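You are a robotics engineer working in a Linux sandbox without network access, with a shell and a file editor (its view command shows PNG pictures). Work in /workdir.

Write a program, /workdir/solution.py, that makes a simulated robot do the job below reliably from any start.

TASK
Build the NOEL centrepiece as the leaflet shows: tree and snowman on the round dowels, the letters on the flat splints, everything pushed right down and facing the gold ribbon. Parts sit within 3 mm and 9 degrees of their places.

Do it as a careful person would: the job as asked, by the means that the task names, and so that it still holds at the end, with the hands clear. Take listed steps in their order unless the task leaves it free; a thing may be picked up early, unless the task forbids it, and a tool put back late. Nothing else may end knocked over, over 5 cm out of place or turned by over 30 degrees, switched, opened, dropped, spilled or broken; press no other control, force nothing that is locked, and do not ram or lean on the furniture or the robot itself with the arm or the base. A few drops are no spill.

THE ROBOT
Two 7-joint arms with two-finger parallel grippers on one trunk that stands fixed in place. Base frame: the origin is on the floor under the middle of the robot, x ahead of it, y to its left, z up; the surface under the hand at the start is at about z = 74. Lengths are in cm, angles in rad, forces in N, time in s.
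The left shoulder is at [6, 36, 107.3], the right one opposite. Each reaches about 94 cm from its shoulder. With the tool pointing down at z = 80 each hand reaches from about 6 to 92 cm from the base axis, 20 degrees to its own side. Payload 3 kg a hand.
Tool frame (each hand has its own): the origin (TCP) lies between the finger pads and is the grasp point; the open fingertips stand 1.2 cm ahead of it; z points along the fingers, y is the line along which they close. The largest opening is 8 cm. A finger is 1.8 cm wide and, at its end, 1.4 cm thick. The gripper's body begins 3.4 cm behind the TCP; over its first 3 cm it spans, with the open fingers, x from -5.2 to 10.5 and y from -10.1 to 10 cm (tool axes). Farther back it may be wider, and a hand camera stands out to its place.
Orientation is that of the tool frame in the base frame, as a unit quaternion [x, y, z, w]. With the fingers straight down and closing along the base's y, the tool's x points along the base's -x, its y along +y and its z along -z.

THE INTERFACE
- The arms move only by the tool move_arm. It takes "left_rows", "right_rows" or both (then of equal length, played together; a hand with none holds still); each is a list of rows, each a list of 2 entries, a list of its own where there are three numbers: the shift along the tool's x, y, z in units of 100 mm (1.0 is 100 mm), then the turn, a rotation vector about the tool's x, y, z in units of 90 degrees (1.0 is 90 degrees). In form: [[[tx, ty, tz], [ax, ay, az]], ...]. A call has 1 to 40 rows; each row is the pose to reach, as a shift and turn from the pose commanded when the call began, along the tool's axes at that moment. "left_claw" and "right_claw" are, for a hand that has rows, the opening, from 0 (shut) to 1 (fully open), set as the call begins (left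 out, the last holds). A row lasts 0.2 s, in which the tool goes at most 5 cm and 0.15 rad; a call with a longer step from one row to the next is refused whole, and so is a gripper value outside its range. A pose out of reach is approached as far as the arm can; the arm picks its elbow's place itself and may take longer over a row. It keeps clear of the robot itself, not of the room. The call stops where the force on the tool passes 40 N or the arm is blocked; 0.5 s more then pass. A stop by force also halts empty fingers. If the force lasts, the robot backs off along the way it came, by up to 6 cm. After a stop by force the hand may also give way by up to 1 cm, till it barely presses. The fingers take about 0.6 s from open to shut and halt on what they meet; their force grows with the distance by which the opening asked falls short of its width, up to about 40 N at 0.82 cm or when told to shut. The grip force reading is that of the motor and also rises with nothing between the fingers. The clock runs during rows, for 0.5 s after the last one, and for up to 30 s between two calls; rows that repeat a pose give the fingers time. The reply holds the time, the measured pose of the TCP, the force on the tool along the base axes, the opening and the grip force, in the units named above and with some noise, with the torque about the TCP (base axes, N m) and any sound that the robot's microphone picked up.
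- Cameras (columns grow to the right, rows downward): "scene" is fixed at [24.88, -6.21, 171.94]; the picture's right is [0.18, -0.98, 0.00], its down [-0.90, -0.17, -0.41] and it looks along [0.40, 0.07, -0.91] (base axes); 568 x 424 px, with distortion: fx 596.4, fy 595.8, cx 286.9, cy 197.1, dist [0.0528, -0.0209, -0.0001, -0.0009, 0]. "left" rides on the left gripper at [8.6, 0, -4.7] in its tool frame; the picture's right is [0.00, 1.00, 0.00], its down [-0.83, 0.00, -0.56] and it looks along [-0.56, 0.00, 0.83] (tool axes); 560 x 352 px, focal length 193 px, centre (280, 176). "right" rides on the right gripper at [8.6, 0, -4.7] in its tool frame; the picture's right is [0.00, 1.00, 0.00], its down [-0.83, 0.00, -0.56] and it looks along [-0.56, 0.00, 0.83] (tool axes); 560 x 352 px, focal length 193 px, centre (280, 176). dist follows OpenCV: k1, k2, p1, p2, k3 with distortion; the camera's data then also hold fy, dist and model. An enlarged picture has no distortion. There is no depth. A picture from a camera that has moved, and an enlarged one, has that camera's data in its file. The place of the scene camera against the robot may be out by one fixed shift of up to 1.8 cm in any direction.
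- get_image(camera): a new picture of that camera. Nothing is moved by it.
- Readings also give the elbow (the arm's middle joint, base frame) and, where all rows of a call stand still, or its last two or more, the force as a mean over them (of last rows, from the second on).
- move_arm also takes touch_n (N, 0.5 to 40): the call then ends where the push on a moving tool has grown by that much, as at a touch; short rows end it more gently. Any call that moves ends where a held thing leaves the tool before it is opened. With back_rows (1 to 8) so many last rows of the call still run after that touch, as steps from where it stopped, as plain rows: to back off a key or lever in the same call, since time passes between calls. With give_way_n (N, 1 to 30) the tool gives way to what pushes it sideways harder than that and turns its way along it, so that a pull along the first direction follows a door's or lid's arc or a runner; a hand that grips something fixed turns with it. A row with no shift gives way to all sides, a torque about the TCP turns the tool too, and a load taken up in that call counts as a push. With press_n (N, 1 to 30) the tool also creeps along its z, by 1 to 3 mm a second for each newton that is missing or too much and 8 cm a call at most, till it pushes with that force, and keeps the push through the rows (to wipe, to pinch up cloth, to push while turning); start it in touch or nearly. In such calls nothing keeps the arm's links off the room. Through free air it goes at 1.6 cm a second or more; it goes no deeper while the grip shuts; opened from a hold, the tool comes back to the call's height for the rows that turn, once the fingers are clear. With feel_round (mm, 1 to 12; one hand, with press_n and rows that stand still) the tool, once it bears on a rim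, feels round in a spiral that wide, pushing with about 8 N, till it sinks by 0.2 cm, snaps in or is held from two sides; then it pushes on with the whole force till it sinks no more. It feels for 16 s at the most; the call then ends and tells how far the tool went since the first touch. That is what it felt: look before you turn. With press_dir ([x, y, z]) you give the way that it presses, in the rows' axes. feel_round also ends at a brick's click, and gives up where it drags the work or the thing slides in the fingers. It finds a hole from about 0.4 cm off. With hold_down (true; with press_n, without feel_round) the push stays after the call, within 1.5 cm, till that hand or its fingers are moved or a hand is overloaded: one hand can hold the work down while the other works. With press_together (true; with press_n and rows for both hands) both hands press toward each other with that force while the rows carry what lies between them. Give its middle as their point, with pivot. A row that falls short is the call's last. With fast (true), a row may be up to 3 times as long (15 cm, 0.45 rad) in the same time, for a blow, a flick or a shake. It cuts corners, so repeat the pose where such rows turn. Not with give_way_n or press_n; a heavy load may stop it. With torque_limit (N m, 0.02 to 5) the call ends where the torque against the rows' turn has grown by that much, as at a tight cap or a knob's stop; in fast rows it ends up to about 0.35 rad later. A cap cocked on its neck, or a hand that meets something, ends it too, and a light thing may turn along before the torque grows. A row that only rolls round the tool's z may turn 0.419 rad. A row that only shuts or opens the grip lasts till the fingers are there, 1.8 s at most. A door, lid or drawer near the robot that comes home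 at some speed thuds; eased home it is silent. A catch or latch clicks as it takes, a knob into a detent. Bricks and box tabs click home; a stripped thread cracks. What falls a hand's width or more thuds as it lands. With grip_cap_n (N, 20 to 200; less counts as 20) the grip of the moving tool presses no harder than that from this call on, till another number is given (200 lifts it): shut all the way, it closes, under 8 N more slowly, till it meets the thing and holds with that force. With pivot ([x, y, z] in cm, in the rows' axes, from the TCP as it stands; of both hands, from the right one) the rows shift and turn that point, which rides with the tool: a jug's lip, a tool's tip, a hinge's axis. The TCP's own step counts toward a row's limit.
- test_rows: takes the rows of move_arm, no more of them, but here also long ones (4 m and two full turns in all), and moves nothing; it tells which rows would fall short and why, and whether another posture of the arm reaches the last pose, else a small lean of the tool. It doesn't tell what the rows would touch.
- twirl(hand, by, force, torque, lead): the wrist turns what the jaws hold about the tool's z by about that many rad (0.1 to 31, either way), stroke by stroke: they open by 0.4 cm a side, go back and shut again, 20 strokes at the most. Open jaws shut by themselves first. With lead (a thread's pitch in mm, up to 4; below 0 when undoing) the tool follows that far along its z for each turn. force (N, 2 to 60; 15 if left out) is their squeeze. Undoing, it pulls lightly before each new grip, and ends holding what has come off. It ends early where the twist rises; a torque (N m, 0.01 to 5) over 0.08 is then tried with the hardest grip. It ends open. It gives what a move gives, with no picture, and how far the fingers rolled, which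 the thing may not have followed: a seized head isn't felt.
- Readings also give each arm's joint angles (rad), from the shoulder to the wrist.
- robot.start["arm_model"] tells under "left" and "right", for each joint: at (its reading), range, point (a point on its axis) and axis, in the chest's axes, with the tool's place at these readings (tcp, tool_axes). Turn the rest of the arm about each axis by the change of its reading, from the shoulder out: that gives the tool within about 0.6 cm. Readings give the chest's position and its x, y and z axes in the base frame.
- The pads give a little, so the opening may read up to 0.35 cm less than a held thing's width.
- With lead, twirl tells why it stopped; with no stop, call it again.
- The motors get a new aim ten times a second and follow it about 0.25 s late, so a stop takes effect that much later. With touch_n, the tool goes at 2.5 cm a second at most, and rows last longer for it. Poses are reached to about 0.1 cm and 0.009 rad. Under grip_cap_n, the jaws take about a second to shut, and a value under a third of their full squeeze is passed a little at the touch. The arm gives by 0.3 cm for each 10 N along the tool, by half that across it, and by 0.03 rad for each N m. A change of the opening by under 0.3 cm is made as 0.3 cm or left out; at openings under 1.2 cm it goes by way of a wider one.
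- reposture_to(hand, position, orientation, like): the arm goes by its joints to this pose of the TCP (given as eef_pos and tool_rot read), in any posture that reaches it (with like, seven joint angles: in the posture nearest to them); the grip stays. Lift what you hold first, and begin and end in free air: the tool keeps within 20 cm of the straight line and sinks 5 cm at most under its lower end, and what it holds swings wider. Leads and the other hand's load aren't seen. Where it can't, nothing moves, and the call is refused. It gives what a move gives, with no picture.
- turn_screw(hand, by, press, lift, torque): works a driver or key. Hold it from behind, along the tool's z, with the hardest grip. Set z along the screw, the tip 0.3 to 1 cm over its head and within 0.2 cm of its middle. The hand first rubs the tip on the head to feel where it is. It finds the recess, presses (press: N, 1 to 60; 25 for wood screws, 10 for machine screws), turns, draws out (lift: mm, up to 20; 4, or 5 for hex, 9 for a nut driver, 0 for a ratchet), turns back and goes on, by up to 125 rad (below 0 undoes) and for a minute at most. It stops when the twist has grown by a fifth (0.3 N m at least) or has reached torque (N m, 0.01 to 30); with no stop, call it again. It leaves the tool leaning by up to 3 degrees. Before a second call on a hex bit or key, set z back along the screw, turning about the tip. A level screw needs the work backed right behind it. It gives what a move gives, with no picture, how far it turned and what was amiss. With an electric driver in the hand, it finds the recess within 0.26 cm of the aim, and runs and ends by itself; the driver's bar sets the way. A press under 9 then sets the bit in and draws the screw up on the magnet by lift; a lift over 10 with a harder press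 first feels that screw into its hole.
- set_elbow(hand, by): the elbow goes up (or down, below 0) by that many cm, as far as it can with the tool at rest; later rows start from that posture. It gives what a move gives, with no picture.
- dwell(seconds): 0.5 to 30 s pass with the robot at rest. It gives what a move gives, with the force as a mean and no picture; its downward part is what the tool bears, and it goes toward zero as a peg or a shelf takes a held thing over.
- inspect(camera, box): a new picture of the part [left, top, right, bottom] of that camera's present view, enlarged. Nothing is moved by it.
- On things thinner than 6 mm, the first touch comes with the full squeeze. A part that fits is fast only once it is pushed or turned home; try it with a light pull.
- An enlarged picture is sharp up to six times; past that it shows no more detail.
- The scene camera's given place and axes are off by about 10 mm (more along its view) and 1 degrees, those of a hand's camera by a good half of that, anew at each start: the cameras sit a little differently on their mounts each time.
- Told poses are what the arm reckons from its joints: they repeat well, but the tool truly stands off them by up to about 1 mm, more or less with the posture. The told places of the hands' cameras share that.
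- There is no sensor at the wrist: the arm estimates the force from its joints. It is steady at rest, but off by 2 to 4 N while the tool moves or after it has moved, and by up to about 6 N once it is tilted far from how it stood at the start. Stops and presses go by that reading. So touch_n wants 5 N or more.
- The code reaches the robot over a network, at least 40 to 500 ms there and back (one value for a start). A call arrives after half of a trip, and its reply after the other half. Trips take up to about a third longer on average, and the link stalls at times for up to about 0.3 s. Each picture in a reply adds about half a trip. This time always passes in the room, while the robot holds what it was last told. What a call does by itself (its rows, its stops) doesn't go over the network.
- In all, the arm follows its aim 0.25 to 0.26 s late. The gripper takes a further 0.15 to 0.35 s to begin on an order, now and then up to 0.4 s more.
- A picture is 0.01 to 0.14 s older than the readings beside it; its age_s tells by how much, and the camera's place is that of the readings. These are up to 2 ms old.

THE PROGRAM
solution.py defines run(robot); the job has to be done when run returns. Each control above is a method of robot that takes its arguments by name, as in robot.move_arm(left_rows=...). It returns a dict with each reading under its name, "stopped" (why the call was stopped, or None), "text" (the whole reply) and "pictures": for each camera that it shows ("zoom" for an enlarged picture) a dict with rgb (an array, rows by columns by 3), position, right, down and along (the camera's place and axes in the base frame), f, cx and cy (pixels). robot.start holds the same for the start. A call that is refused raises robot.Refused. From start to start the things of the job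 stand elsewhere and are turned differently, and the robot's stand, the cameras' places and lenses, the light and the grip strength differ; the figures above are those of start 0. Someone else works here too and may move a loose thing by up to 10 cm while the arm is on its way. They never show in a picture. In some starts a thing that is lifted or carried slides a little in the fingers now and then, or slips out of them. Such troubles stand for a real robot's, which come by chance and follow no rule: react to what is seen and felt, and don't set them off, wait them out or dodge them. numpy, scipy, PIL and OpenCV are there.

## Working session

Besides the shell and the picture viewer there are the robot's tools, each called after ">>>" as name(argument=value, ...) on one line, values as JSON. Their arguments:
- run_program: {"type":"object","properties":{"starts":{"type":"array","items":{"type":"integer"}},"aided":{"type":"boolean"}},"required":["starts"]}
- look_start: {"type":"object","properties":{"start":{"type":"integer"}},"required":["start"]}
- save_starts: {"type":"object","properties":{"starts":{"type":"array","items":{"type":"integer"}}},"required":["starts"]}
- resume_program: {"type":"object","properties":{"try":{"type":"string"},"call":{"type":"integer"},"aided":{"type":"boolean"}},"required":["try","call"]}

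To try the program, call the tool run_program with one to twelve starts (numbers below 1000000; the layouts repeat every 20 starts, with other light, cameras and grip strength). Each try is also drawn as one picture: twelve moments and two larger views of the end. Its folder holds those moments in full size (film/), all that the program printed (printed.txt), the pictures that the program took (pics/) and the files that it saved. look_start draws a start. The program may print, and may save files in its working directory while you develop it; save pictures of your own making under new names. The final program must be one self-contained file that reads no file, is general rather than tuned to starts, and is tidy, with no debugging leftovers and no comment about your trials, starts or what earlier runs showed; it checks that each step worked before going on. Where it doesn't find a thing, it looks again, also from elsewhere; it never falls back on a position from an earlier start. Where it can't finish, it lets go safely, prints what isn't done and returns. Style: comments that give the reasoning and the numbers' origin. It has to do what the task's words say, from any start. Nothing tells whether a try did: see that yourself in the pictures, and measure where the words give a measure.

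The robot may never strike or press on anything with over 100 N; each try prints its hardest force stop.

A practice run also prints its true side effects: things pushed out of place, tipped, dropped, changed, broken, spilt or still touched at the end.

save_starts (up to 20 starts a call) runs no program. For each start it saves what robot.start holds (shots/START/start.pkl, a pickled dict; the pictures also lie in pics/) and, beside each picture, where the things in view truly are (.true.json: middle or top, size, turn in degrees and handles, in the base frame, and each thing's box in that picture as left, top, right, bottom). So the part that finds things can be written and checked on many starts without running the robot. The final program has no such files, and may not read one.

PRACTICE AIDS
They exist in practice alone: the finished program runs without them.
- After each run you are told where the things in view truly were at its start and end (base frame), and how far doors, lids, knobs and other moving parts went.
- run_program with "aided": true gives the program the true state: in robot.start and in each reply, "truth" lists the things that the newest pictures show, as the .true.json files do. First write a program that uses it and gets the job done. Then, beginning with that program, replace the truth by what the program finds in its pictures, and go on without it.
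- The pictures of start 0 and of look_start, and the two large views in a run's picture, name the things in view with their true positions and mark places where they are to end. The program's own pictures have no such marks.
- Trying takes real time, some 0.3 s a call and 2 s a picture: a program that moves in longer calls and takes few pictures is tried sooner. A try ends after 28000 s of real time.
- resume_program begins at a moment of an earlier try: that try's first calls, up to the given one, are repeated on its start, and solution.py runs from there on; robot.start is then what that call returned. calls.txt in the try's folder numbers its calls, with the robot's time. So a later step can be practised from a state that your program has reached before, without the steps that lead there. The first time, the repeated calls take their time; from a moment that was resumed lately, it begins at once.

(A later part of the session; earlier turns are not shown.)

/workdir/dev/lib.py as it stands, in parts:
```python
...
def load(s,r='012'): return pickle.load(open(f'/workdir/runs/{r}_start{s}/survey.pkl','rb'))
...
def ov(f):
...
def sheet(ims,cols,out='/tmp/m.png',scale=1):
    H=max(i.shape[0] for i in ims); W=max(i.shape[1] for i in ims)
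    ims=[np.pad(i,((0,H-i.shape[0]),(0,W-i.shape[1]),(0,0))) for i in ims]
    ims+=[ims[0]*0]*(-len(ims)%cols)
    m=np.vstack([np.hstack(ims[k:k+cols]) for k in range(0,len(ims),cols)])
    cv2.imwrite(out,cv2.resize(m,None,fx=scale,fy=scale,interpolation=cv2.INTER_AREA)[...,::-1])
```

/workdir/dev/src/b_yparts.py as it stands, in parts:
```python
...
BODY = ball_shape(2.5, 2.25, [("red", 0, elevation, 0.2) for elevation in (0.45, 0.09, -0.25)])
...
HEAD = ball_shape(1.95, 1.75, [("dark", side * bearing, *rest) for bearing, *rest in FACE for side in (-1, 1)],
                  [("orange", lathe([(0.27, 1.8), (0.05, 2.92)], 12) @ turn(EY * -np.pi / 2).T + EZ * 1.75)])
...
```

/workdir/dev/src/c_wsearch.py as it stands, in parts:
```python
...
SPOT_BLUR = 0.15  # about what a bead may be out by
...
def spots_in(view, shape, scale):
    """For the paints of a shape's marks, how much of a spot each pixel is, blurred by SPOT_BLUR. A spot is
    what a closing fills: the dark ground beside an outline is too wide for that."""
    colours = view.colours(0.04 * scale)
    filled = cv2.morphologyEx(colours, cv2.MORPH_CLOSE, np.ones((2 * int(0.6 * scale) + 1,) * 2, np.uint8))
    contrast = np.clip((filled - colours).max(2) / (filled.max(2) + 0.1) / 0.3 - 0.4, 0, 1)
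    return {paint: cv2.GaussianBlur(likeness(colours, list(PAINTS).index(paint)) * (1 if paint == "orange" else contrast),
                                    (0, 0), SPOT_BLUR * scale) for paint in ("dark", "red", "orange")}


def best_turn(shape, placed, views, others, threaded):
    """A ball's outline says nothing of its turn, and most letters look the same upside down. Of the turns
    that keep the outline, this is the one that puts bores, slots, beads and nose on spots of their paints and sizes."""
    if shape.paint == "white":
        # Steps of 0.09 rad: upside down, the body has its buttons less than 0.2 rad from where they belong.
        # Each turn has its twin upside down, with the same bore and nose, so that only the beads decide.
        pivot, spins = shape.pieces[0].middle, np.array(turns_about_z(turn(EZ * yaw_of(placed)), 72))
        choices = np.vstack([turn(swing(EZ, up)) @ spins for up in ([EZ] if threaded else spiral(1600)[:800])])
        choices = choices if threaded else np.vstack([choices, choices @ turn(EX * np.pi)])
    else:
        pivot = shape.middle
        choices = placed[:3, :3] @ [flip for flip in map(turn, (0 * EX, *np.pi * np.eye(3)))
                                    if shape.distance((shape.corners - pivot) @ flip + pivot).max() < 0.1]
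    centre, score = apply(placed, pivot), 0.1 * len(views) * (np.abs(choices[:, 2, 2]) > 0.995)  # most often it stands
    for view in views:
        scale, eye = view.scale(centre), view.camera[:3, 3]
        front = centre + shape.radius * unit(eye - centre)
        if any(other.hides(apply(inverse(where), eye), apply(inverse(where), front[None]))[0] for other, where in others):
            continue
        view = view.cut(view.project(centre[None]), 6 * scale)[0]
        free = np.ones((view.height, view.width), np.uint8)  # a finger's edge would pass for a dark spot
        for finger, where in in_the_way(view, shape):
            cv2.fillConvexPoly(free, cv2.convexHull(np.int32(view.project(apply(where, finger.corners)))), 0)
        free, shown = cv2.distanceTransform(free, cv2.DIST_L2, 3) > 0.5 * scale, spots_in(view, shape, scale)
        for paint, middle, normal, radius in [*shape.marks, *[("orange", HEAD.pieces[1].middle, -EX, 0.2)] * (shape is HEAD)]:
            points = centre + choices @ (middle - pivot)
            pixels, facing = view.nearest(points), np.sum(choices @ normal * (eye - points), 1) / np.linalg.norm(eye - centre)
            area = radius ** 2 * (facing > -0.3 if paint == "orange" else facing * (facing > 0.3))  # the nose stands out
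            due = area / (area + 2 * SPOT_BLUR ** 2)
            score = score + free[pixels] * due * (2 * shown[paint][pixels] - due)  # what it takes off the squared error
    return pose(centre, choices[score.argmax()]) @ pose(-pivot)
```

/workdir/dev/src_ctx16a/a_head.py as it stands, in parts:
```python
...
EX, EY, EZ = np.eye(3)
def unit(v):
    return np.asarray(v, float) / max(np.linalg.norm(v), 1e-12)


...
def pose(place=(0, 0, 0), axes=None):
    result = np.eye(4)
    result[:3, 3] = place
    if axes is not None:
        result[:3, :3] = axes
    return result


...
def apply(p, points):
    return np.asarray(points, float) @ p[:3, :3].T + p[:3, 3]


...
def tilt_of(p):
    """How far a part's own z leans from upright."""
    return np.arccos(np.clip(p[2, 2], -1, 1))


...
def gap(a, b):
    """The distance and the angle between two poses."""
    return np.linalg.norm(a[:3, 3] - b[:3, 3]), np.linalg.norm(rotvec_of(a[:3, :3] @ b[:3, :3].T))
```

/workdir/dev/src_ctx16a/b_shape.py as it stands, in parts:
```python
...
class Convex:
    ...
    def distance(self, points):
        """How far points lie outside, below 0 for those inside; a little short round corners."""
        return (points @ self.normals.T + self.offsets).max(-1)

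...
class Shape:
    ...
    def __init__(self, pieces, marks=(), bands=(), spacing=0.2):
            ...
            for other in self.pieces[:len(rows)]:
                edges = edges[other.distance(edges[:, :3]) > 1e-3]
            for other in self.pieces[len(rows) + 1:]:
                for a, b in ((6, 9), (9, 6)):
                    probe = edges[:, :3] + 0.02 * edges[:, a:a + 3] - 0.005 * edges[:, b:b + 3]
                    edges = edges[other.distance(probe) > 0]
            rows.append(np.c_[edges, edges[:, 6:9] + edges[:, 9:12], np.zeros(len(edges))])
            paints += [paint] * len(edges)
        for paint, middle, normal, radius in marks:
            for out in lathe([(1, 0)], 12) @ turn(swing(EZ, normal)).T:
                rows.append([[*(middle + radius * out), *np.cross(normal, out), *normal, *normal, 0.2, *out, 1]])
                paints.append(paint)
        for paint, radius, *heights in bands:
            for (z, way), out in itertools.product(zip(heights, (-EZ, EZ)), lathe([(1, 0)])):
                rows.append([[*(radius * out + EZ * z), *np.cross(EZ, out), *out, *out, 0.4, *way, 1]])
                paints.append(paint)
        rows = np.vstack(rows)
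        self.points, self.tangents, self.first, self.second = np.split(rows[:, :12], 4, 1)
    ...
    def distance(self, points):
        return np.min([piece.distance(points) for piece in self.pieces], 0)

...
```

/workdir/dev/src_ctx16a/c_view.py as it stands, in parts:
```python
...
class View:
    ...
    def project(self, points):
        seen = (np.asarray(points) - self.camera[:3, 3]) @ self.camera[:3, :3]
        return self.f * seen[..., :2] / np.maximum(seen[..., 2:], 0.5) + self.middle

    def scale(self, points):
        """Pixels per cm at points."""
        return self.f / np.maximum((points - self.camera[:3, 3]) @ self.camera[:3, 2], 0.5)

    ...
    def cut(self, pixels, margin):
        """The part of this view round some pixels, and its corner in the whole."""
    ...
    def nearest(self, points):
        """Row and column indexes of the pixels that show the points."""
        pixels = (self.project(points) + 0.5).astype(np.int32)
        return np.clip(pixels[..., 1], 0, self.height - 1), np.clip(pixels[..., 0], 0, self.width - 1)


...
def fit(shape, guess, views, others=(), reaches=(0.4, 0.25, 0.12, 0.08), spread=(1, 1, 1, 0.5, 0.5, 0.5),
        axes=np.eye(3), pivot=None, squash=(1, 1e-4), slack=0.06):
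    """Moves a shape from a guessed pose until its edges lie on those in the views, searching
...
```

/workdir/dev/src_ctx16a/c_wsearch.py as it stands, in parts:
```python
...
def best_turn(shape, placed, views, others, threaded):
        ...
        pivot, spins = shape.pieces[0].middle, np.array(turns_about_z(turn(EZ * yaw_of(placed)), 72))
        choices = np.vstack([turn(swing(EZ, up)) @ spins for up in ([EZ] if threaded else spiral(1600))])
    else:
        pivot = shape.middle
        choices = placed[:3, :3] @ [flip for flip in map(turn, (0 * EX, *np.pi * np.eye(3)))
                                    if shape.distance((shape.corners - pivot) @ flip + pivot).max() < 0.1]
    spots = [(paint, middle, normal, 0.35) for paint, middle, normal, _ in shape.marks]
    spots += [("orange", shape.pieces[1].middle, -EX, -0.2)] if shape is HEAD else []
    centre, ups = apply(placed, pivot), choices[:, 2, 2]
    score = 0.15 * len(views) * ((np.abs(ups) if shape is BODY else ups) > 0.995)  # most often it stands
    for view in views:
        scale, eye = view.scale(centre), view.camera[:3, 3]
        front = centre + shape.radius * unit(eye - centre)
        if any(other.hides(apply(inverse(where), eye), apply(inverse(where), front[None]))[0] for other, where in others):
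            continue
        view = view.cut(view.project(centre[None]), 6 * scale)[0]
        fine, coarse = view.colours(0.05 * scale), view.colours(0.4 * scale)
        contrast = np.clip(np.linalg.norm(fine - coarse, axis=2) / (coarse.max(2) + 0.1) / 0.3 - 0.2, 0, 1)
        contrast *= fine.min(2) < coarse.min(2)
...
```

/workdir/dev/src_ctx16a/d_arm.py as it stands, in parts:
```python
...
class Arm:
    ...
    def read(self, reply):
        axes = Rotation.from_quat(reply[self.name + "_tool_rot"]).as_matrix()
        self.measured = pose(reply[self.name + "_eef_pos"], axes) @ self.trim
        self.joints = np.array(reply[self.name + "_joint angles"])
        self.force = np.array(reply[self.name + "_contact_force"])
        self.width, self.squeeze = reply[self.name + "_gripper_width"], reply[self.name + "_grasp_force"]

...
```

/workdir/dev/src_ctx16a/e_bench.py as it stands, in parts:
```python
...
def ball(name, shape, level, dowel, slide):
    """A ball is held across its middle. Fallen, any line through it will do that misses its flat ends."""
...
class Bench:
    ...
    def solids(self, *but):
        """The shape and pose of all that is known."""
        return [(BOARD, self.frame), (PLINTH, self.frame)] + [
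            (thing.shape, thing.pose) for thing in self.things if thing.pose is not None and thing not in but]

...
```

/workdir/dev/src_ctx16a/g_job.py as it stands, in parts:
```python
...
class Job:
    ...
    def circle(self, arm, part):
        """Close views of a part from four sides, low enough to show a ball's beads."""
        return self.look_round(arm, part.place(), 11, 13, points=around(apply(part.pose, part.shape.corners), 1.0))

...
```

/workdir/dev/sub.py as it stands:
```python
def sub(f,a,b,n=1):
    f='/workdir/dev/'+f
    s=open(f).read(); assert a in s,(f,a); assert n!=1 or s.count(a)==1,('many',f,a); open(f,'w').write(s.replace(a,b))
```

```bash
cd /workdir/dev; cat > e.py <<'EOF'
from sub import sub
sub('src/c_wsearch.py','''            area = radius ** 2 * (facing > -0.3 if paint == "orange" else facing * (facing > 0.3))  # the nose stands out
            due = area / (area + 2 * SPOT_BLUR ** 2)
''','''            due = (facing > (-0.3 if paint == "orange" else 0.35)) / (1 + 1.5 * (SPOT_BLUR / radius) ** 2)  # the nose stands out
''')
sub('src/c_wsearch.py','''HEAD.pieces[1].middle, -EX, 0.2)]''','''HEAD.pieces[1].middle, -EX, 0.3)]''')
EOF
python3 e.py
cat > t.py <<'EOF'
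from lib import *
import inspect,re,sys
def load_bt(path):
    src=open(path).read(); src=src[src.index('def best_turn'):].replace('return pose(centre, choices[score.argmax()]) @ pose(-pivot)','return choices,score')
    g=dict(globals()); exec(src,g); return g['best_turn']
new=load_bt('src/c_wsearch.py')
out=[]
for f in sorted(glob.glob('/workdir/runs/0[56]*/ov/*study_%s.pkl'%sys.argv[1])):
    if '058_start111' in f and int(f.split('/')[-1][:3])>84: continue
    d=ov(f); X=d['X']; sh=d['part'].shape
    c,s=new(sh,X,d['views'],d['bench'].solids(d['part']),False)
    B=c[s.argmax()]; ang=np.arccos(np.clip((np.einsum('nij,ij->n',c,B)-1)/2,-1,1))
    m=s.max()-s[ang>0.6].max(); diff=np.degrees(gap(X,pose(X[:3,3],B))[1])
    out.append((m,diff,s.max(),f[14:-4],np.degrees(np.arccos(B[2,2].clip(-1,1))),np.degrees(tilt_of(X)),len(d['views'])))
out.sort()
print(len(out),np.percentile([o[0] for o in out],[5,25,50,75]))
for k,o in enumerate(out):
    if k<12 or o[1]>12 or o[5]>170: print('margin %.2f diff %3.0f best %.2f %s tilt new %.0f old %.0f n%d'%o)
EOF
export OMP_NUM_THREADS=1 OPENBLAS_NUM_THREADS=1; python3 t.py body > /tmp/body.txt & python3 t.py head; wait; cat /tmp/body.txt
```

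```text
109 [0.035 0.448 0.524 0.653]
margin 0.00 diff   9 best 0.40 050_start71/ov/148_study_head tilt new 87 old 92 n4
margin 0.00 diff  14 best 0.40 050_start71/ov/141_study_head tilt new 87 old 98 n4
margin 0.00 diff 179 best 0.40 050_start71/ov/145_study_head tilt new 89 old 92 n4
margin 0.00 diff 179 best 1.60 050_start71/ov/151_study_head tilt new 65 old 115 n4
margin 0.00 diff 179 best 1.47 050_start71/ov/132_study_head tilt new 51 old 128 n4
margin 0.03 diff   1 best 2.75 058_start111/ov/084_study_head tilt new 39 old 40 n4
margin 0.04 diff   1 best 2.77 059_start111/ov/005_study_head tilt new 39 old 40 n4
margin 0.05 diff  15 best 1.64 050_start71/ov/154_study_head tilt new 119 old 114 n4
margin 0.05 diff   1 best 2.70 059_start111/ov/011_study_head tilt new 39 old 40 n4
margin 0.05 diff   1 best 2.66 059_start111/ov/002_study_head tilt new 39 old 40 n4
margin 0.07 diff   1 best 2.63 058_start111/ov/081_study_head tilt new 39 old 40 n4
margin 0.11 diff   5 best 1.61 060_start117/ov/097_study_head tilt new 89 old 90 n4
margin 0.14 diff 178 best 1.74 060_start117/ov/100_study_head tilt new 65 old 116 n4
margin 0.45 diff 180 best 4.62 060_start119/ov/131_study_head tilt new 0 old 179 n4
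margin 0.45 diff 180 best 5.49 060_start113/ov/074_study_head tilt new 0 old 179 n4
margin 0.46 diff   2 best 4.99 051_start74/ov/088_study_head tilt new 180 old 179 n4
margin 0.57 diff   1 best 5.00 060_start119/ov/174_study_head tilt new 180 old 179 n4
margin 0.62 diff   2 best 4.86 060_start117/ov/111_study_head tilt new 180 old 179 n4
margin 0.63 diff   2 best 4.52 060_start113/ov/083_study_head tilt new 180 old 179 n4
margin 0.65 diff   3 best 4.51 060_start119/ov/113_study_head tilt new 180 old 178 n4
margin 0.73 diff   2 best 5.41 051_start74/ov/098_study_head tilt new 180 old 179 n4
margin 0.76 diff   1 best 3.73 060_start113/ov/087_study_head tilt new 180 old 179 n4
91 [0.124 0.724 0.895 0.99 ]
margin 0.00 diff   5 best 1.04 051_start75/ov/097_study_body tilt new 63 old 65 n4
margin 0.00 diff 176 best 0.54 051_start75/ov/137_study_body tilt new 70 old 111 n4
margin 0.00 diff 178 best 1.05 051_start75/ov/132_study_body tilt new 68 old 113 n4
margin 0.00 diff 178 best 0.57 051_start75/ov/130_study_body tilt new 65 old 113 n4
margin 0.12 diff 179 best 1.69 050_start71/ov/095_study_body tilt new 45 old 136 n4
margin 0.13 diff 178 best 2.14 051_start73/ov/100_study_body tilt new 83 old 89 n4
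margin 0.17 diff   5 best 1.19 050_start70/ov/086_study_body tilt new 43 old 39 n4
margin 0.22 diff 179 best 1.77 050_start71/ov/116_study_body tilt new 143 old 38 n4
margin 0.22 diff   4 best 1.72 050_start71/ov/110_study_body tilt new 143 old 141 n4
margin 0.28 diff   2 best 3.67 051_start73/ov/084_study_body tilt new 180 old 180 n4
margin 0.30 diff   2 best 0.84 050_start70/ov/074_study_body tilt new 64 old 65 n4
margin 0.32 diff   1 best 0.94 050_start70/ov/071_study_body tilt new 64 old 64 n4
margin 0.41 diff   1 best 4.48 051_start75/ov/107_study_body tilt new 180 old 179 n4
margin 0.60 diff 179 best 3.56 051_start75/ov/076_study_body tilt new 180 old 1 n4
margin 0.62 diff   1 best 3.61 051_start73/ov/074_study_body tilt new 180 old 179 n4
```

```bash
cd /workdir/dev; cat > e.py <<'EOF'
from sub import sub
sub('src/b_shape.py','''        for paint, middle, normal, radius in marks:
            for out in''','''        for paint, middle, normal, radius in (mark for mark in marks if mark[3] > 0.15):  # a smaller one is all blur
            for out in''')
sub('src/c_wsearch.py','''    centre, score = apply(placed, pivot), 0.1 * len(views) * (np.abs(choices[:, 2, 2]) > 0.995)  # most often it stands
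''','''    centre, ups = apply(placed, pivot), choices[:, 2, 2]
    score = len(views) * (0.1 * (ups > 0.995) + 0.08 * (ups < -0.995))  # most often it stands
''')
EOF
python3 e.py
cat > t1.py <<'EOF'
from lib import *
import sys
old={}
for f in sorted(glob.glob('/workdir/dev/src_ctx16a/*.py')): exec(compile(open(f).read(),f,'exec'),old)
if sys.argv[1]=='letters':
  n=0
  for f in sorted(glob.glob('/workdir/runs/0[456]*/ov/*study_[NOEL].pkl'))+sorted(glob.glob('/workdir/runs/0[56]*/ov/*exam_[NOEL].pkl'))[-160:]:
    d=ov(f); X=d['X']; sh=d['part'].shape; S=d['bench'].solids(d['part'])
    a=best_turn(sh,X,d['views'],S,False); b=old['best_turn'](sh,X,d['views'],S,False); n+=1
    if gap(a,X)[1]>.5 or gap(b,X)[1]>.5: print(f[14:],'tilt %.0f new %.0f (%.0f) old %.0f (%.0f)'%tuple(np.degrees([tilt_of(X),gap(a,X)[1],tilt_of(a),gap(b,X)[1],tilt_of(b)])))
  print(n)
else:
  for kind in ('hand','exam','refit'):
    D=[]
    for f in sorted(glob.glob('/workdir/runs/0[56]*/ov/*%s_head.pkl'%kind))[-120:]:
        d=ov(f); S=d['bench'].solids(d['part'],d['bench'].leaflet)[1:]
        a=fit(HEAD,d['guess'],d['views'],S,**d['o']); b=fit(old['HEAD'],d['guess'],d['views'],S,**d['o'])
        D.append((a[1]-b[1],*gap(a[0],b[0])))
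    print(kind,np.percentile(D,[0,5,50,95,100],axis=0).T)
  D=[]
  for f in sorted(glob.glob('/workdir/runs/0[56]*/ov/*exam_head.pkl'))[-60:]+sorted(glob.glob('/workdir/runs/0[56]*/ov/*exam_body.pkl'))[-60:]:
    d=ov(f); X=d['X']; sh=d['part'].shape; S=d['bench'].solids(d['part'])
    a=best_turn(sh,X,d['views'],S,True); D.append(np.degrees(gap(a,X)[1]))
    if D[-1]>8: print(f,D[-1],len(d['views']))
  print(np.percentile(D,[50,90,100]))
EOF
export OMP_NUM_THREADS=1 OPENBLAS_NUM_THREADS=1; python3 t1.py letters > /tmp/body.txt & python3 t1.py head; wait; cat /tmp/body.txt
```

```text
hand [[-0.315 -0.165  0.022  0.35   0.765]
 [ 0.005  0.011  0.057  0.191  0.67 ]
 [ 0.001  0.004  0.016  0.074  0.263]]
exam [[-0.647 -0.004 -0.     0.002  0.009]
 [ 0.     0.     0.     0.005  0.591]
 [ 0.     0.     0.     0.003  0.192]]
refit [[-0.    -0.     0.     0.001  0.011]
 [ 0.     0.     0.     0.002  0.019]
 [ 0.     0.     0.     0.001  0.029]]
[0.707 1.18  1.718]
046_start44/ov/141_study_N.pkl tilt 90 new 0 (90) old 180 (90)
046_start44/ov/146_study_N.pkl tilt 90 new 0 (90) old 180 (90)
046_start44/ov/148_study_N.pkl tilt 90 new 0 (90) old 180 (90)
046_start44/ov/150_study_N.pkl tilt 90 new 0 (90) old 180 (90)
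046_start44/ov/152_study_N.pkl tilt 90 new 0 (90) old 180 (90)
046_start44/ov/156_study_N.pkl tilt 90 new 0 (90) old 180 (90)
046_start44/ov/158_study_N.pkl tilt 90 new 0 (90) old 180 (90)
046_start44/ov/160_study_N.pkl tilt 90 new 0 (90) old 180 (90)
046_start44/ov/164_study_N.pkl tilt 90 new 0 (90) old 180 (90)
046_start46/ov/204_study_E.pkl tilt 90 new 180 (90) old 180 (90)
046_start47/ov/164_study_N.pkl tilt 90 new 180 (90) old 0 (90)
046_start48/ov/185_study_E.pkl tilt 90 new 180 (90) old 180 (90)
049_start57/ov/169_study_O.pkl tilt 77 new 0 (77) old 180 (103)
049_start57/ov/177_study_O.pkl tilt 76 new 180 (104) old 180 (104)
049_start57/ov/206_study_O.pkl tilt 90 new 180 (90) old 180 (90)
049_start57/ov/212_study_O.pkl tilt 90 new 180 (90) old 180 (90)
050_start66/ov/136_study_N.pkl tilt 137 new 180 (43) old 0 (137)
050_start66/ov/145_study_N.pkl tilt 0 new 180 (180) old 180 (180)
050_start67/ov/148_study_N.pkl tilt 90 new 180 (90) old 180 (90)
052_start86/ov/176_study_E.pkl tilt 0 new 180 (180) old 180 (180)
057_start99/ov/253_exam_E.pkl tilt 7 new 0 (7) old 180 (173)
347
```

```bash
cd /workdir/dev; cat > t1.py <<'EOF'
from lib import *
ims=[]
for f in ('046_start44/ov/141_study_N','046_start47/ov/164_study_N','049_start57/ov/169_study_O','050_start66/ov/136_study_N'):
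    d=ov('/workdir/runs/'+f+'.pkl'); X=d['X']; sh=d['part'].shape; S=d['bench'].solids(d['part'])
    a=best_turn(sh,X,d['views'],S,False)
    for v in d['views'][:4]:
        v=v.cut(v.project(apply(X,sh.middle)[None]),5.5*v.scale(apply(X,sh.middle)))[0]
        im=np.ascontiguousarray(np.uint8(v.rgb)); p=v.project(apply(a,EZ*.05))
        cv2.circle(im,tuple(map(int,p)),12,(0,255,255) if a[:3,2]@unit(apply(a,EZ*0)-v.camera[:3,3])>.35 else (0,0,255),1)
        ims.append(cv2.resize(im,(320,300)))
    ims+=[ims[0]*0]*(-len(ims)%4)
sheet(ims,4)
EOF
python3 t1.py
```

```text
(no output)
```

View /tmp/m.png

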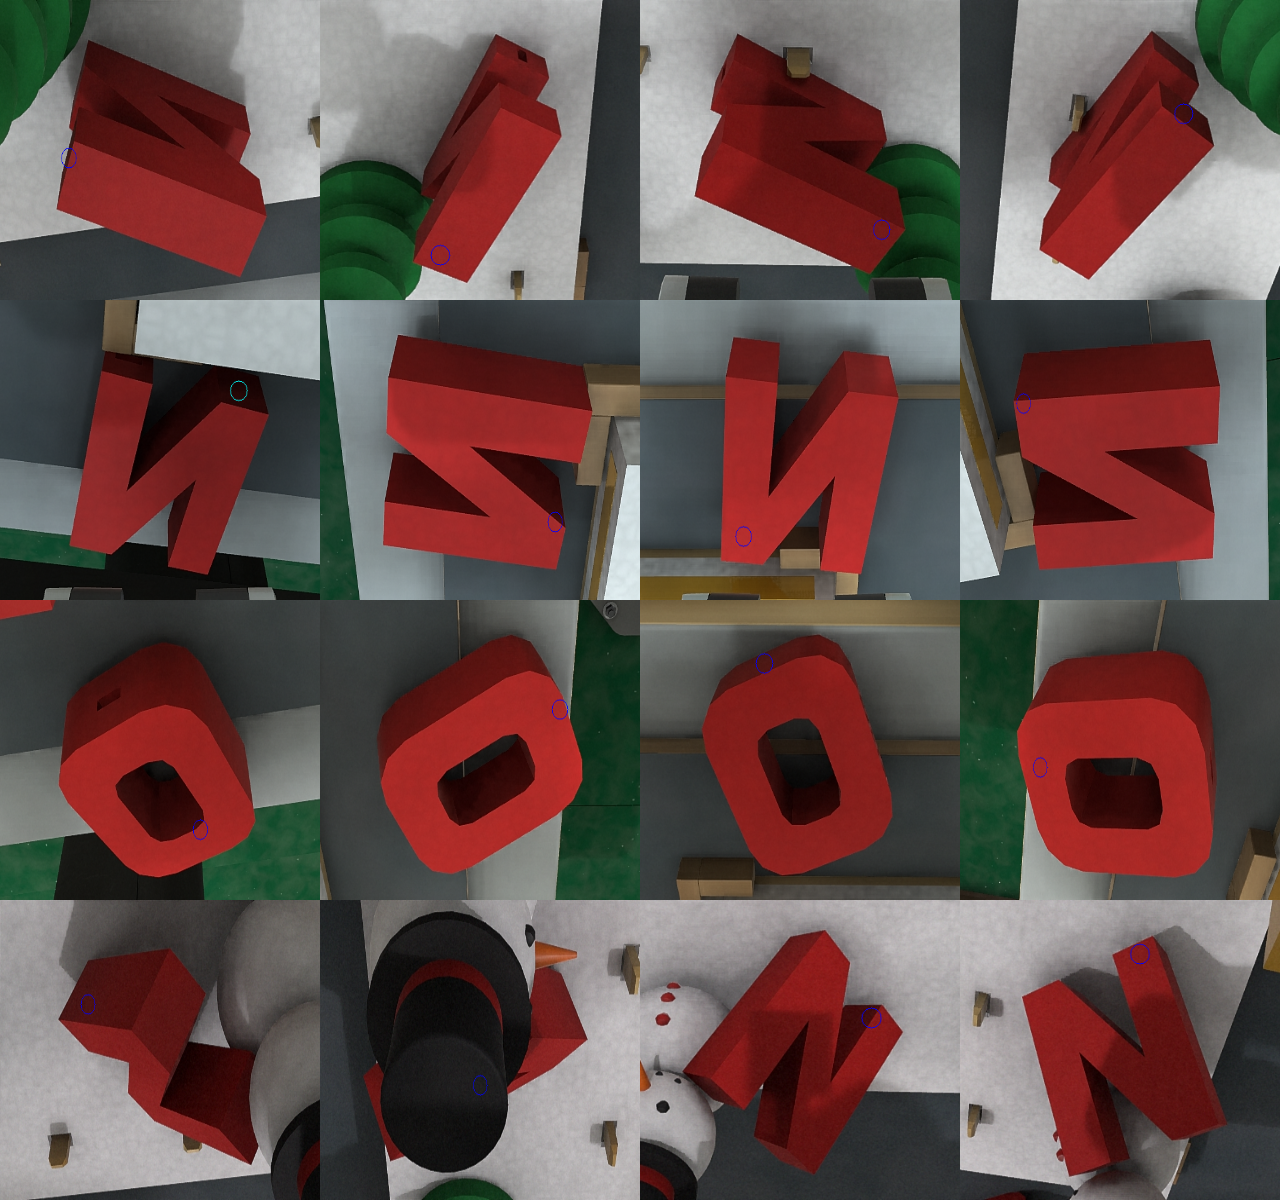

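```bash
cd /workdir/dev; cat > t2.py <<'EOF'
from lib import *
for f in ('046_start44/ov/141_study_N','046_start47/ov/164_study_N','049_start57/ov/169_study_O','050_start66/ov/136_study_N','057_start99/ov/253_exam_E','052_start86/ov/176_study_E','050_start66/ov/145_study_N'):
    d=ov('/workdir/runs/'+f+'.pkl'); X=d['X']; sh=d['part'].shape; centre=apply(X,sh.middle); print(f)
    for flip in map(turn,(0*EX,*np.pi*np.eye(3))):
        if sh.distance((sh.corners-sh.middle)@flip+sh.middle).max()>.1: continue
        A=X[:3,:3]@flip; p=centre+A@(EZ*.05-sh.middle); o=[]
        for view in d['views']:
            scale,eye=view.scale(centre),view.camera[:3,3]; view=view.cut(view.project(centre[None]),6*scale)[0]; shown=spots_in(view,sh,scale)
            fc=-A[:,2]@unit(eye-p)
            if fc>0: o.append('%.2f:%.2f'%(fc,shown['dark'][view.nearest(p)]))
        print('   ',np.diag(flip).round(),o)
EOF
python3 t2.py
```

```text
046_start44/ov/141_study_N
    [1. 1. 1.] ['0.07:0.27', '0.31:0.87']
    [ 1. -1. -1.] ['0.34:0.54', '0.15:0.14']
    [-1.  1. -1.] ['0.40:0.00', '0.17:0.11']
    [-1. -1.  1.] ['0.06:0.00', '0.27:0.76']
046_start47/ov/164_study_N
    [1. 1. 1.] ['0.47:0.97']
    [ 1. -1. -1.] ['0.50:0.00']
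    [-1.  1. -1.] ['0.49:0.00']
    [-1. -1.  1.] ['0.46:1.00']
049_start57/ov/169_study_O
    [1. 1. 1.] ['0.26:0.16']
    [ 1. -1. -1.] ['0.56:0.16', '0.13:0.01']
    [-1.  1. -1.] ['0.56:0.16', '0.13:0.01']
    [-1. -1.  1.] ['0.26:0.16']
050_start66/ov/136_study_N
    [1. 1. 1.] ['0.77:0.04', '0.92:0.37', '0.19:0.89', '0.05:0.34']
    [ 1. -1. -1.] []
    [-1.  1. -1.] []
    [-1. -1.  1.] ['0.87:0.00', '0.83:0.10', '0.17:0.02', '0.06:0.04']
057_start99/ov/253_exam_E
    [1. 1. 1.] []
    [ 1. -1. -1.] ['0.66:0.01', '0.92:0.00', '0.75:0.02']
    [-1.  1. -1.] ['0.66:0.01', '0.92:0.00', '0.75:0.02']
    [-1. -1.  1.] []
052_start86/ov/176_study_E
    [1. 1. 1.] []
    [ 1. -1. -1.] ['0.67:0.51', '0.69:0.76', '0.70:0.64', '0.68:0.79']
    [-1.  1. -1.] ['0.67:0.51', '0.69:0.76', '0.70:0.64', '0.68:0.79']
    [-1. -1.  1.] []
050_start66/ov/145_study_N
    [1. 1. 1.] []
    [ 1. -1. -1.] ['0.70:0.58', '0.79:0.72', '0.78:0.73', '0.70:0.63']
    [-1.  1. -1.] ['0.77:0.00', '0.71:0.00', '0.70:0.00', '0.76:0.00']
    [-1. -1.  1.] []
```

```bash
cd /workdir/dev; cat > e.py <<'EOF'
from sub import sub
sub('src/c_wsearch.py','''    filled = cv2.morphologyEx(colours, cv2.MORPH_CLOSE, np.ones((2 * int(0.6 * scale) + 1,) * 2, np.uint8))
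    contrast = np.clip((filled - colours).max(2) / (filled.max(2) + 0.1) / 0.3 - 0.4, 0, 1)
''','''    kernel = np.ones((2 * int(1.5 * scale * max(mark[3] for mark in shape.marks)) + 1,) * 2, np.uint8)
    filled = cv2.morphologyEx(colours, cv2.MORPH_CLOSE, kernel)
    contrast = np.clip((filled - colours).max(2) / (filled.max(2) + 0.1) / 0.3 - 0.3, 0, 1)
''')
EOF
python3 e.py; python3 t2.py
```

```text
046_start44/ov/141_study_N
    [1. 1. 1.] ['0.07:0.28', '0.31:0.41']
    [ 1. -1. -1.] ['0.34:0.52', '0.15:0.13']
    [-1.  1. -1.] ['0.40:0.00', '0.17:0.10']
    [-1. -1.  1.] ['0.06:0.01', '0.27:0.39']
046_start47/ov/164_study_N
    [1. 1. 1.] ['0.47:0.23']
    [ 1. -1. -1.] ['0.50:0.00']
    [-1.  1. -1.] ['0.49:0.00']
    [-1. -1.  1.] ['0.46:0.01']
049_start57/ov/169_study_O
    [1. 1. 1.] ['0.26:0.00']
    [ 1. -1. -1.] ['0.56:0.15', '0.13:0.02']
    [-1.  1. -1.] ['0.56:0.15', '0.13:0.02']
    [-1. -1.  1.] ['0.26:0.00']
050_start66/ov/136_study_N
    [1. 1. 1.] ['0.77:0.01', '0.92:0.00', '0.19:0.53', '0.05:0.07']
    [ 1. -1. -1.] []
    [-1.  1. -1.] []
    [-1. -1.  1.] ['0.87:0.00', '0.83:0.00', '0.17:0.03', '0.06:0.03']
057_start99/ov/253_exam_E
    [1. 1. 1.] []
    [ 1. -1. -1.] ['0.66:0.00', '0.92:0.00', '0.75:0.00']
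    [-1.  1. -1.] ['0.66:0.00', '0.92:0.00', '0.75:0.00']
    [-1. -1.  1.] []
052_start86/ov/176_study_E
    [1. 1. 1.] []
    [ 1. -1. -1.] ['0.67:0.51', '0.69:0.77', '0.70:0.63', '0.68:0.79']
    [-1.  1. -1.] ['0.67:0.51', '0.69:0.77', '0.70:0.63', '0.68:0.79']
    [-1. -1.  1.] []
050_start66/ov/145_study_N
    [1. 1. 1.] []
    [ 1. -1. -1.] ['0.70:0.58', '0.79:0.72', '0.78:0.74', '0.70:0.64']
    [-1.  1. -1.] ['0.77:0.00', '0.71:0.00', '0.70:0.00', '0.76:0.00']
    [-1. -1.  1.] []
```

```bash
cd /workdir/dev; cat > e.py <<'EOF'
from sub import sub
sub('src/c_wsearch.py','''            due = (facing > (-0.3 if paint == "orange" else 0.35)) / (1 + 1.5 * (SPOT_BLUR / radius) ** 2)  # the nose stands out
''','''            # The nose stands out from the ball. A slot is faint, dark red in red.
            due = (facing > (-0.3 if paint == "orange" else 0.33)) * (0.2 if shape.paint == "red" else radius ** 2 / (radius ** 2 + 1.5 * SPOT_BLUR ** 2))
''')
EOF
python3 e.py; cat > t1.py <<'EOF'
from lib import *
import sys
old={}
for f in sorted(glob.glob('/workdir/dev/src_ctx16a/*.py')): exec(compile(open(f).read(),f,'exec'),old)
n=0
for f in sorted(glob.glob('/workdir/runs/0[456]*/ov/*study_[NOEL].pkl'))+sorted(glob.glob('/workdir/runs/0[56]*/ov/*exam_[NOEL].pkl'))[-200:]:
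    d=ov(f); X=d['X']; sh=d['part'].shape; S=d['bench'].solids(d['part'])
    a=best_turn(sh,X,d['views'],S,False); b=old['best_turn'](sh,X,d['views'],S,False); n+=1
    if gap(a,b)[1]>.5: print(f[14:],'tilt %.0f new %.0f (%.0f) old %.0f (%.0f)'%tuple(np.degrees([tilt_of(X),gap(a,X)[1],tilt_of(a),gap(b,X)[1],tilt_of(b)])))
print(n)
EOF
export OMP_NUM_THREADS=1 OPENBLAS_NUM_THREADS=1; (python3 t1.py; python3 t.py body) > /tmp/body.txt & python3 t.py head; wait; cat /tmp/body.txt
```

```text
109 [0.037 0.548 0.627 0.756]
margin 0.00 diff  14 best 0.40 050_start71/ov/141_study_head tilt new 87 old 98 n4
margin 0.00 diff 179 best 0.40 050_start71/ov/145_study_head tilt new 89 old 92 n4
margin 0.00 diff 179 best 1.63 050_start71/ov/151_study_head tilt new 65 old 115 n4
margin 0.00 diff 179 best 1.49 050_start71/ov/132_study_head tilt new 51 old 128 n4
margin 0.03 diff 177 best 0.58 050_start71/ov/148_study_head tilt new 92 old 92 n4
margin 0.04 diff  15 best 1.68 050_start71/ov/154_study_head tilt new 119 old 114 n4
margin 0.04 diff   1 best 2.87 058_start111/ov/084_study_head tilt new 39 old 40 n4
margin 0.04 diff   1 best 2.88 059_start111/ov/005_study_head tilt new 39 old 40 n4
margin 0.05 diff   1 best 2.81 059_start111/ov/011_study_head tilt new 39 old 40 n4
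margin 0.06 diff   1 best 2.77 059_start111/ov/002_study_head tilt new 39 old 40 n4
margin 0.08 diff   1 best 2.72 058_start111/ov/081_study_head tilt new 39 old 40 n4
margin 0.12 diff   5 best 1.75 060_start117/ov/097_study_head tilt new 89 old 90 n4
margin 0.17 diff 178 best 1.81 060_start117/ov/100_study_head tilt new 65 old 116 n4
margin 0.41 diff   2 best 4.98 051_start74/ov/088_study_head tilt new 180 old 179 n4
margin 0.50 diff   1 best 4.95 060_start119/ov/174_study_head tilt new 180 old 179 n4
margin 0.54 diff   2 best 4.82 060_start117/ov/111_study_head tilt new 180 old 179 n4
margin 0.55 diff 180 best 4.66 060_start119/ov/131_study_head tilt new 0 old 179 n4
margin 0.55 diff 180 best 5.57 060_start113/ov/074_study_head tilt new 0 old 179 n4
margin 0.55 diff   2 best 4.48 060_start113/ov/083_study_head tilt new 180 old 179 n4
margin 0.58 diff   3 best 4.49 060_start119/ov/113_study_head tilt new 180 old 178 n4
margin 0.67 diff   2 best 5.39 051_start74/ov/098_study_head tilt new 180 old 179 n4
margin 0.70 diff   1 best 3.73 060_start113/ov/087_study_head tilt new 180 old 179 n4
046_start44/ov/141_study_N.pkl tilt 90 new 180 (90) old 180 (90)
046_start44/ov/148_study_N.pkl tilt 90 new 180 (90) old 180 (90)
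046_start44/ov/152_study_N.pkl tilt 90 new 180 (90) old 180 (90)
046_start44/ov/158_study_N.pkl tilt 90 new 180 (90) old 180 (90)
046_start44/ov/160_study_N.pkl tilt 90 new 180 (90) old 180 (90)
050_start66/ov/136_study_N.pkl tilt 137 new 180 (43) old 0 (137)
050_start67/ov/148_study_N.pkl tilt 90 new 180 (90) old 180 (90)
057_start99/ov/253_exam_E.pkl tilt 7 new 0 (7) old 180 (173)
387
91 [0.089 0.816 0.96  1.12 ]
margin 0.00 diff   5 best 1.06 051_start75/ov/097_study_body tilt new 63 old 65 n4
margin 0.00 diff 176 best 0.60 051_start75/ov/130_study_body tilt new 69 old 113 n4
margin 0.00 diff 176 best 0.62 051_start75/ov/137_study_body tilt new 70 old 111 n4
margin 0.00 diff 178 best 1.22 051_start75/ov/132_study_body tilt new 68 old 113 n4
margin 0.01 diff   6 best 2.17 051_start73/ov/100_study_body tilt new 92 old 89 n4
margin 0.17 diff 179 best 1.74 050_start71/ov/116_study_body tilt new 143 old 38 n4
margin 0.18 diff 179 best 1.85 050_start71/ov/095_study_body tilt new 45 old 136 n4
margin 0.19 diff   2 best 3.60 051_start73/ov/084_study_body tilt new 180 old 180 n4
margin 0.21 diff   5 best 1.26 050_start70/ov/086_study_body tilt new 43 old 39 n4
margin 0.22 diff   4 best 1.75 050_start71/ov/110_study_body tilt new 143 old 141 n4
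margin 0.32 diff   1 best 4.41 051_start75/ov/107_study_body tilt new 180 old 179 n4
margin 0.33 diff   2 best 0.97 050_start70/ov/074_study_body tilt new 64 old 65 n4
margin 0.55 diff 179 best 3.54 051_start75/ov/076_study_body tilt new 180 old 1 n4
margin 0.62 diff   1 best 3.56 051_start73/ov/074_study_body tilt new 180 old 179 n4
```

```bash
cd /workdir/dev; cat > t2.py <<'EOF'
from lib import *
last=None
for kind in ('head','body'):
  for f in sorted(glob.glob('/workdir/runs/0[456]*/ov/*study_%s.pkl'%kind)):
    d=pickle.load(open(f,'rb')); X=d['X']; sh=HEAD if kind=='head' else BODY
    if .2<tilt_of(X)<2.9:
        dn=-X[2,:3]; o=(f[14:26],kind,round(np.degrees(tilt_of(X))),round(np.degrees(np.arctan2(-dn[1],-dn[0]))),round(apply(X,sh.pieces[0].middle)[2],2))
        if not last or abs(o[2]-last[2])+abs(o[3]-last[3])>6: print(*o)
        last=o
EOF
python3 t2.py; cat src/d_hand.py; cat hook_drop.py
```

```text
044_start34/ head 92 90 76.69
049_start64/ head 78 -71 76.84
049_start64/ head 80 -54 76.8
049_start64/ head 80 -69 76.82
049_start64/ head 79 -61 76.83
049_start64/ head 101 49 76.81
050_start71/ head 128 -133 76.21
050_start71/ head 98 -58 79.54
050_start71/ head 92 51 79.55
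050_start71/ head 115 65 79.56
051_start74/ head 95 135 76.75
051_start74/ head 102 135 76.78
058_start111 head 40 -44 76.76
060_start113 head 90 136 76.63
060_start117 head 90 -51 76.79
060_start117 head 116 51 76.76
060_start119 head 65 135 76.62
060_start119 head 65 180 76.63
060_start119 head 65 -180 76.62
060_start119 head 65 180 76.64
060_start119 head 90 180 75.86
060_start119 head 66 180 75.88
060_start119 head 40 -180 76.82
050_start70/ body 64 92 76.48
050_start70/ body 39 89 77.42
050_start71/ body 136 -102 76.44
050_start71/ body 141 94 77.29
050_start71/ body 38 -83 77.29
051_start73/ body 89 136 77.2
051_start75/ body 65 -54 77.25
051_start75/ body 113 81 76.4
051_start75/ body 113 74 76.4
051_start75/ body 111 59 77.29
051_start75/ body 69 -135 77.29
# ---------------------------------------------------------------- room for the hand

# One finger in the tool frame, its pad's face on y = 0: the tip, then the shank that flares out behind.
FINGER = Shape([("white", box((-0.92, -0.03, -0.9), (0.92, 1.48, 1.2))),
                ("white", np.vstack([box((-0.95, 0.6, -0.9), (0.95, 1.48, -0.89)),
                                     box((-1.1, 1.6, -3.6), (1.1, 2.8, -2.3))]))], spacing=0.15)
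PAD_MIDDLE = 0.3  # ahead of the TCP
# The rest of the hand as it shows in the other hand's camera, grown by 2 mm: the palm's front and
# back, the box beside it, the camera's stalk, the camera and the wrist.
HAND_SKIN = np.vstack([Convex(corners).skin(spacing) for corners, spacing in (
    (box((-2.5, -10.4, -6), (2.5, 10.4, -3.2)), 0.5), (box((-3.2, -10.4, -11), (3.2, 10.4, -5.8)), 0.7),
    (box((-5.4, -1.8, -8.2), (-2.5, 1.8, -4.4)), 0.5), (box((2, -0.9, -9.2), (8, 0.9, -4.8)), 0.5),
    (box((7.1, -2, -8.2), (11.5, 2, -3.4)), 0.5), (lathe([(5.7, -10.8), (7, -28)], 16), 1.0))])


def in_the_way(view, shape):
    """What the hand puts between its camera and a shape: its fingers and what they hold."""
    things = [(FINGER, pose(EY * side * view.opening / 2, turn(EZ * np.pi * (side < 0)))) for side in (1, -1)]
    if view.load and view.load.part.shape is not shape:
        things.append((view.load.part.shape, view.load.pose))
    return [(thing, view.tool @ where) for thing, where in things]


def finger_points(*openings):
    """Points all over the fingers, at each of the openings."""
    return np.vstack([(FINGER.skin + EY * opening / 2) * (1, side, 1) for side in (1, -1) for opening in openings])


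def hand_points(*openings):
    return np.vstack([HAND_SKIN, finger_points(*openings)])


class Relief:
    """How high things stand over each cell of the table. The hand always comes and leaves straight
    down and up, so what is clear of this relief is clear on the way, too."""
    CELL, CORNER, SIZE = 0.125, np.array([10.0, -70.0]), np.array([880, 1120])

    def __init__(self, things, floor):
        heights = np.full(self.SIZE, floor, np.float32)
        for shape, placed in things:
            for piece in shape.pieces:
                corners = self.cells(apply(placed, piece.corners))
                window = tuple(map(slice, corners.min(0), corners.max(0) + 1))
                places = np.moveaxis(np.mgrid[window], 0, -1) * self.CELL + self.CORNER - placed[:2, 3]
                normals = piece.normals @ placed[:3, :3].T
                slopes = np.where(np.abs(normals[:, 2]) < 1e-6, 1e-6, normals[:, 2])
                levels = placed[2, 3] - (places @ normals[:, :2].T + piece.offsets) / slopes
                top, bottom = levels[..., slopes > 0].min(-1), levels[..., slopes < 0].max(-1)
                heights[window] = np.maximum(heights[window], np.where(top > bottom, top, floor))
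        self.grown = {0: heights}

    def cells(self, points):
        return np.clip(np.rint((points[..., :2] - self.CORNER) / self.CELL).astype(int), 0, self.SIZE - 1)

    def heights(self, points, berth=0):
        """The height of the highest thing within a berth of each point, seen from above."""
        if berth not in self.grown:
            size = 2 * round(berth / self.CELL) + 1
            self.grown[berth] = cv2.dilate(self.grown[0], cv2.getStructuringElement(cv2.MORPH_ELLIPSE, (size, size)))
        return self.grown[berth][tuple(self.cells(points).T)]

    def rise(self, points, berth):
        """How far points have to be raised to be clear by a berth; below 0 if they are clear."""
        return (self.heights(points, berth) - points[:, 2]).max()
# ---- dev hook: lets go of parts on their way, once each, to practise the recovery
DROPPED=set(); START=int(os.getcwd().split('start')[-1]); RNG=np.random.default_rng(START)
LINES={int(l.split(':')[0]):l.split(':')[1] for l in open('/workdir/dev/drop.txt') if ':' in l}
DROP=[int(k) for k in LINES[START].split() if k[0]!='+']; ALSO=[int(k) for k in LINES[START].split() if k[0]=='+']
_insert=Job.insert
def insert(self,plan):
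    k=self.bench.parts.index(plan.part); arm=plan.arm
    if k in DROP and k not in DROPPED:
        DROPPED.add(k)
        way=self.over(arm,shifted(plan.goal@inverse(arm.load.pose),EZ*(plan.part.depth+4)))
        path=arm.between(arm.aim,way,2.0); n=max(int(len(path)*RNG.uniform(.2,.8)),1)
        arm.move(*path[:n])
        arm.play(path[n:n+3] or path[-1:],**{arm.name+'_claw':1.0}); arm.wait(); arm.wait()
        log('DROPPED at',arm.measured[:3,3])
        raise Mishap('test drop')
    return _insert(self,plan)
Job.insert=insert
def build(self):
    b=self.bench; failed=[]
    for k,part in enumerate(b.parts):
        if k not in DROP+ALSO or part.peg and any(f is part.peg or f.peg is part.peg for f in failed): continue
        t0=ST['t']
        while not part.done:
            part.steps+=1
            try:
                if part.steps>10 or not self.find_missing():
                    failed.append(part); print('GAVE UP',part.name); log('GAVE UP',part.name)
                    b.things=[t for t in b.things if t.pose is not None]
                    break
                self.step(part)
            except Mishap as e: print(part.name,e); self.recover()
        if k in DROP: print('>>',part.name,part.done,'steps',part.steps,'time %.0f'%(ST['t']-t0))
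    return False
Job.build=build
```

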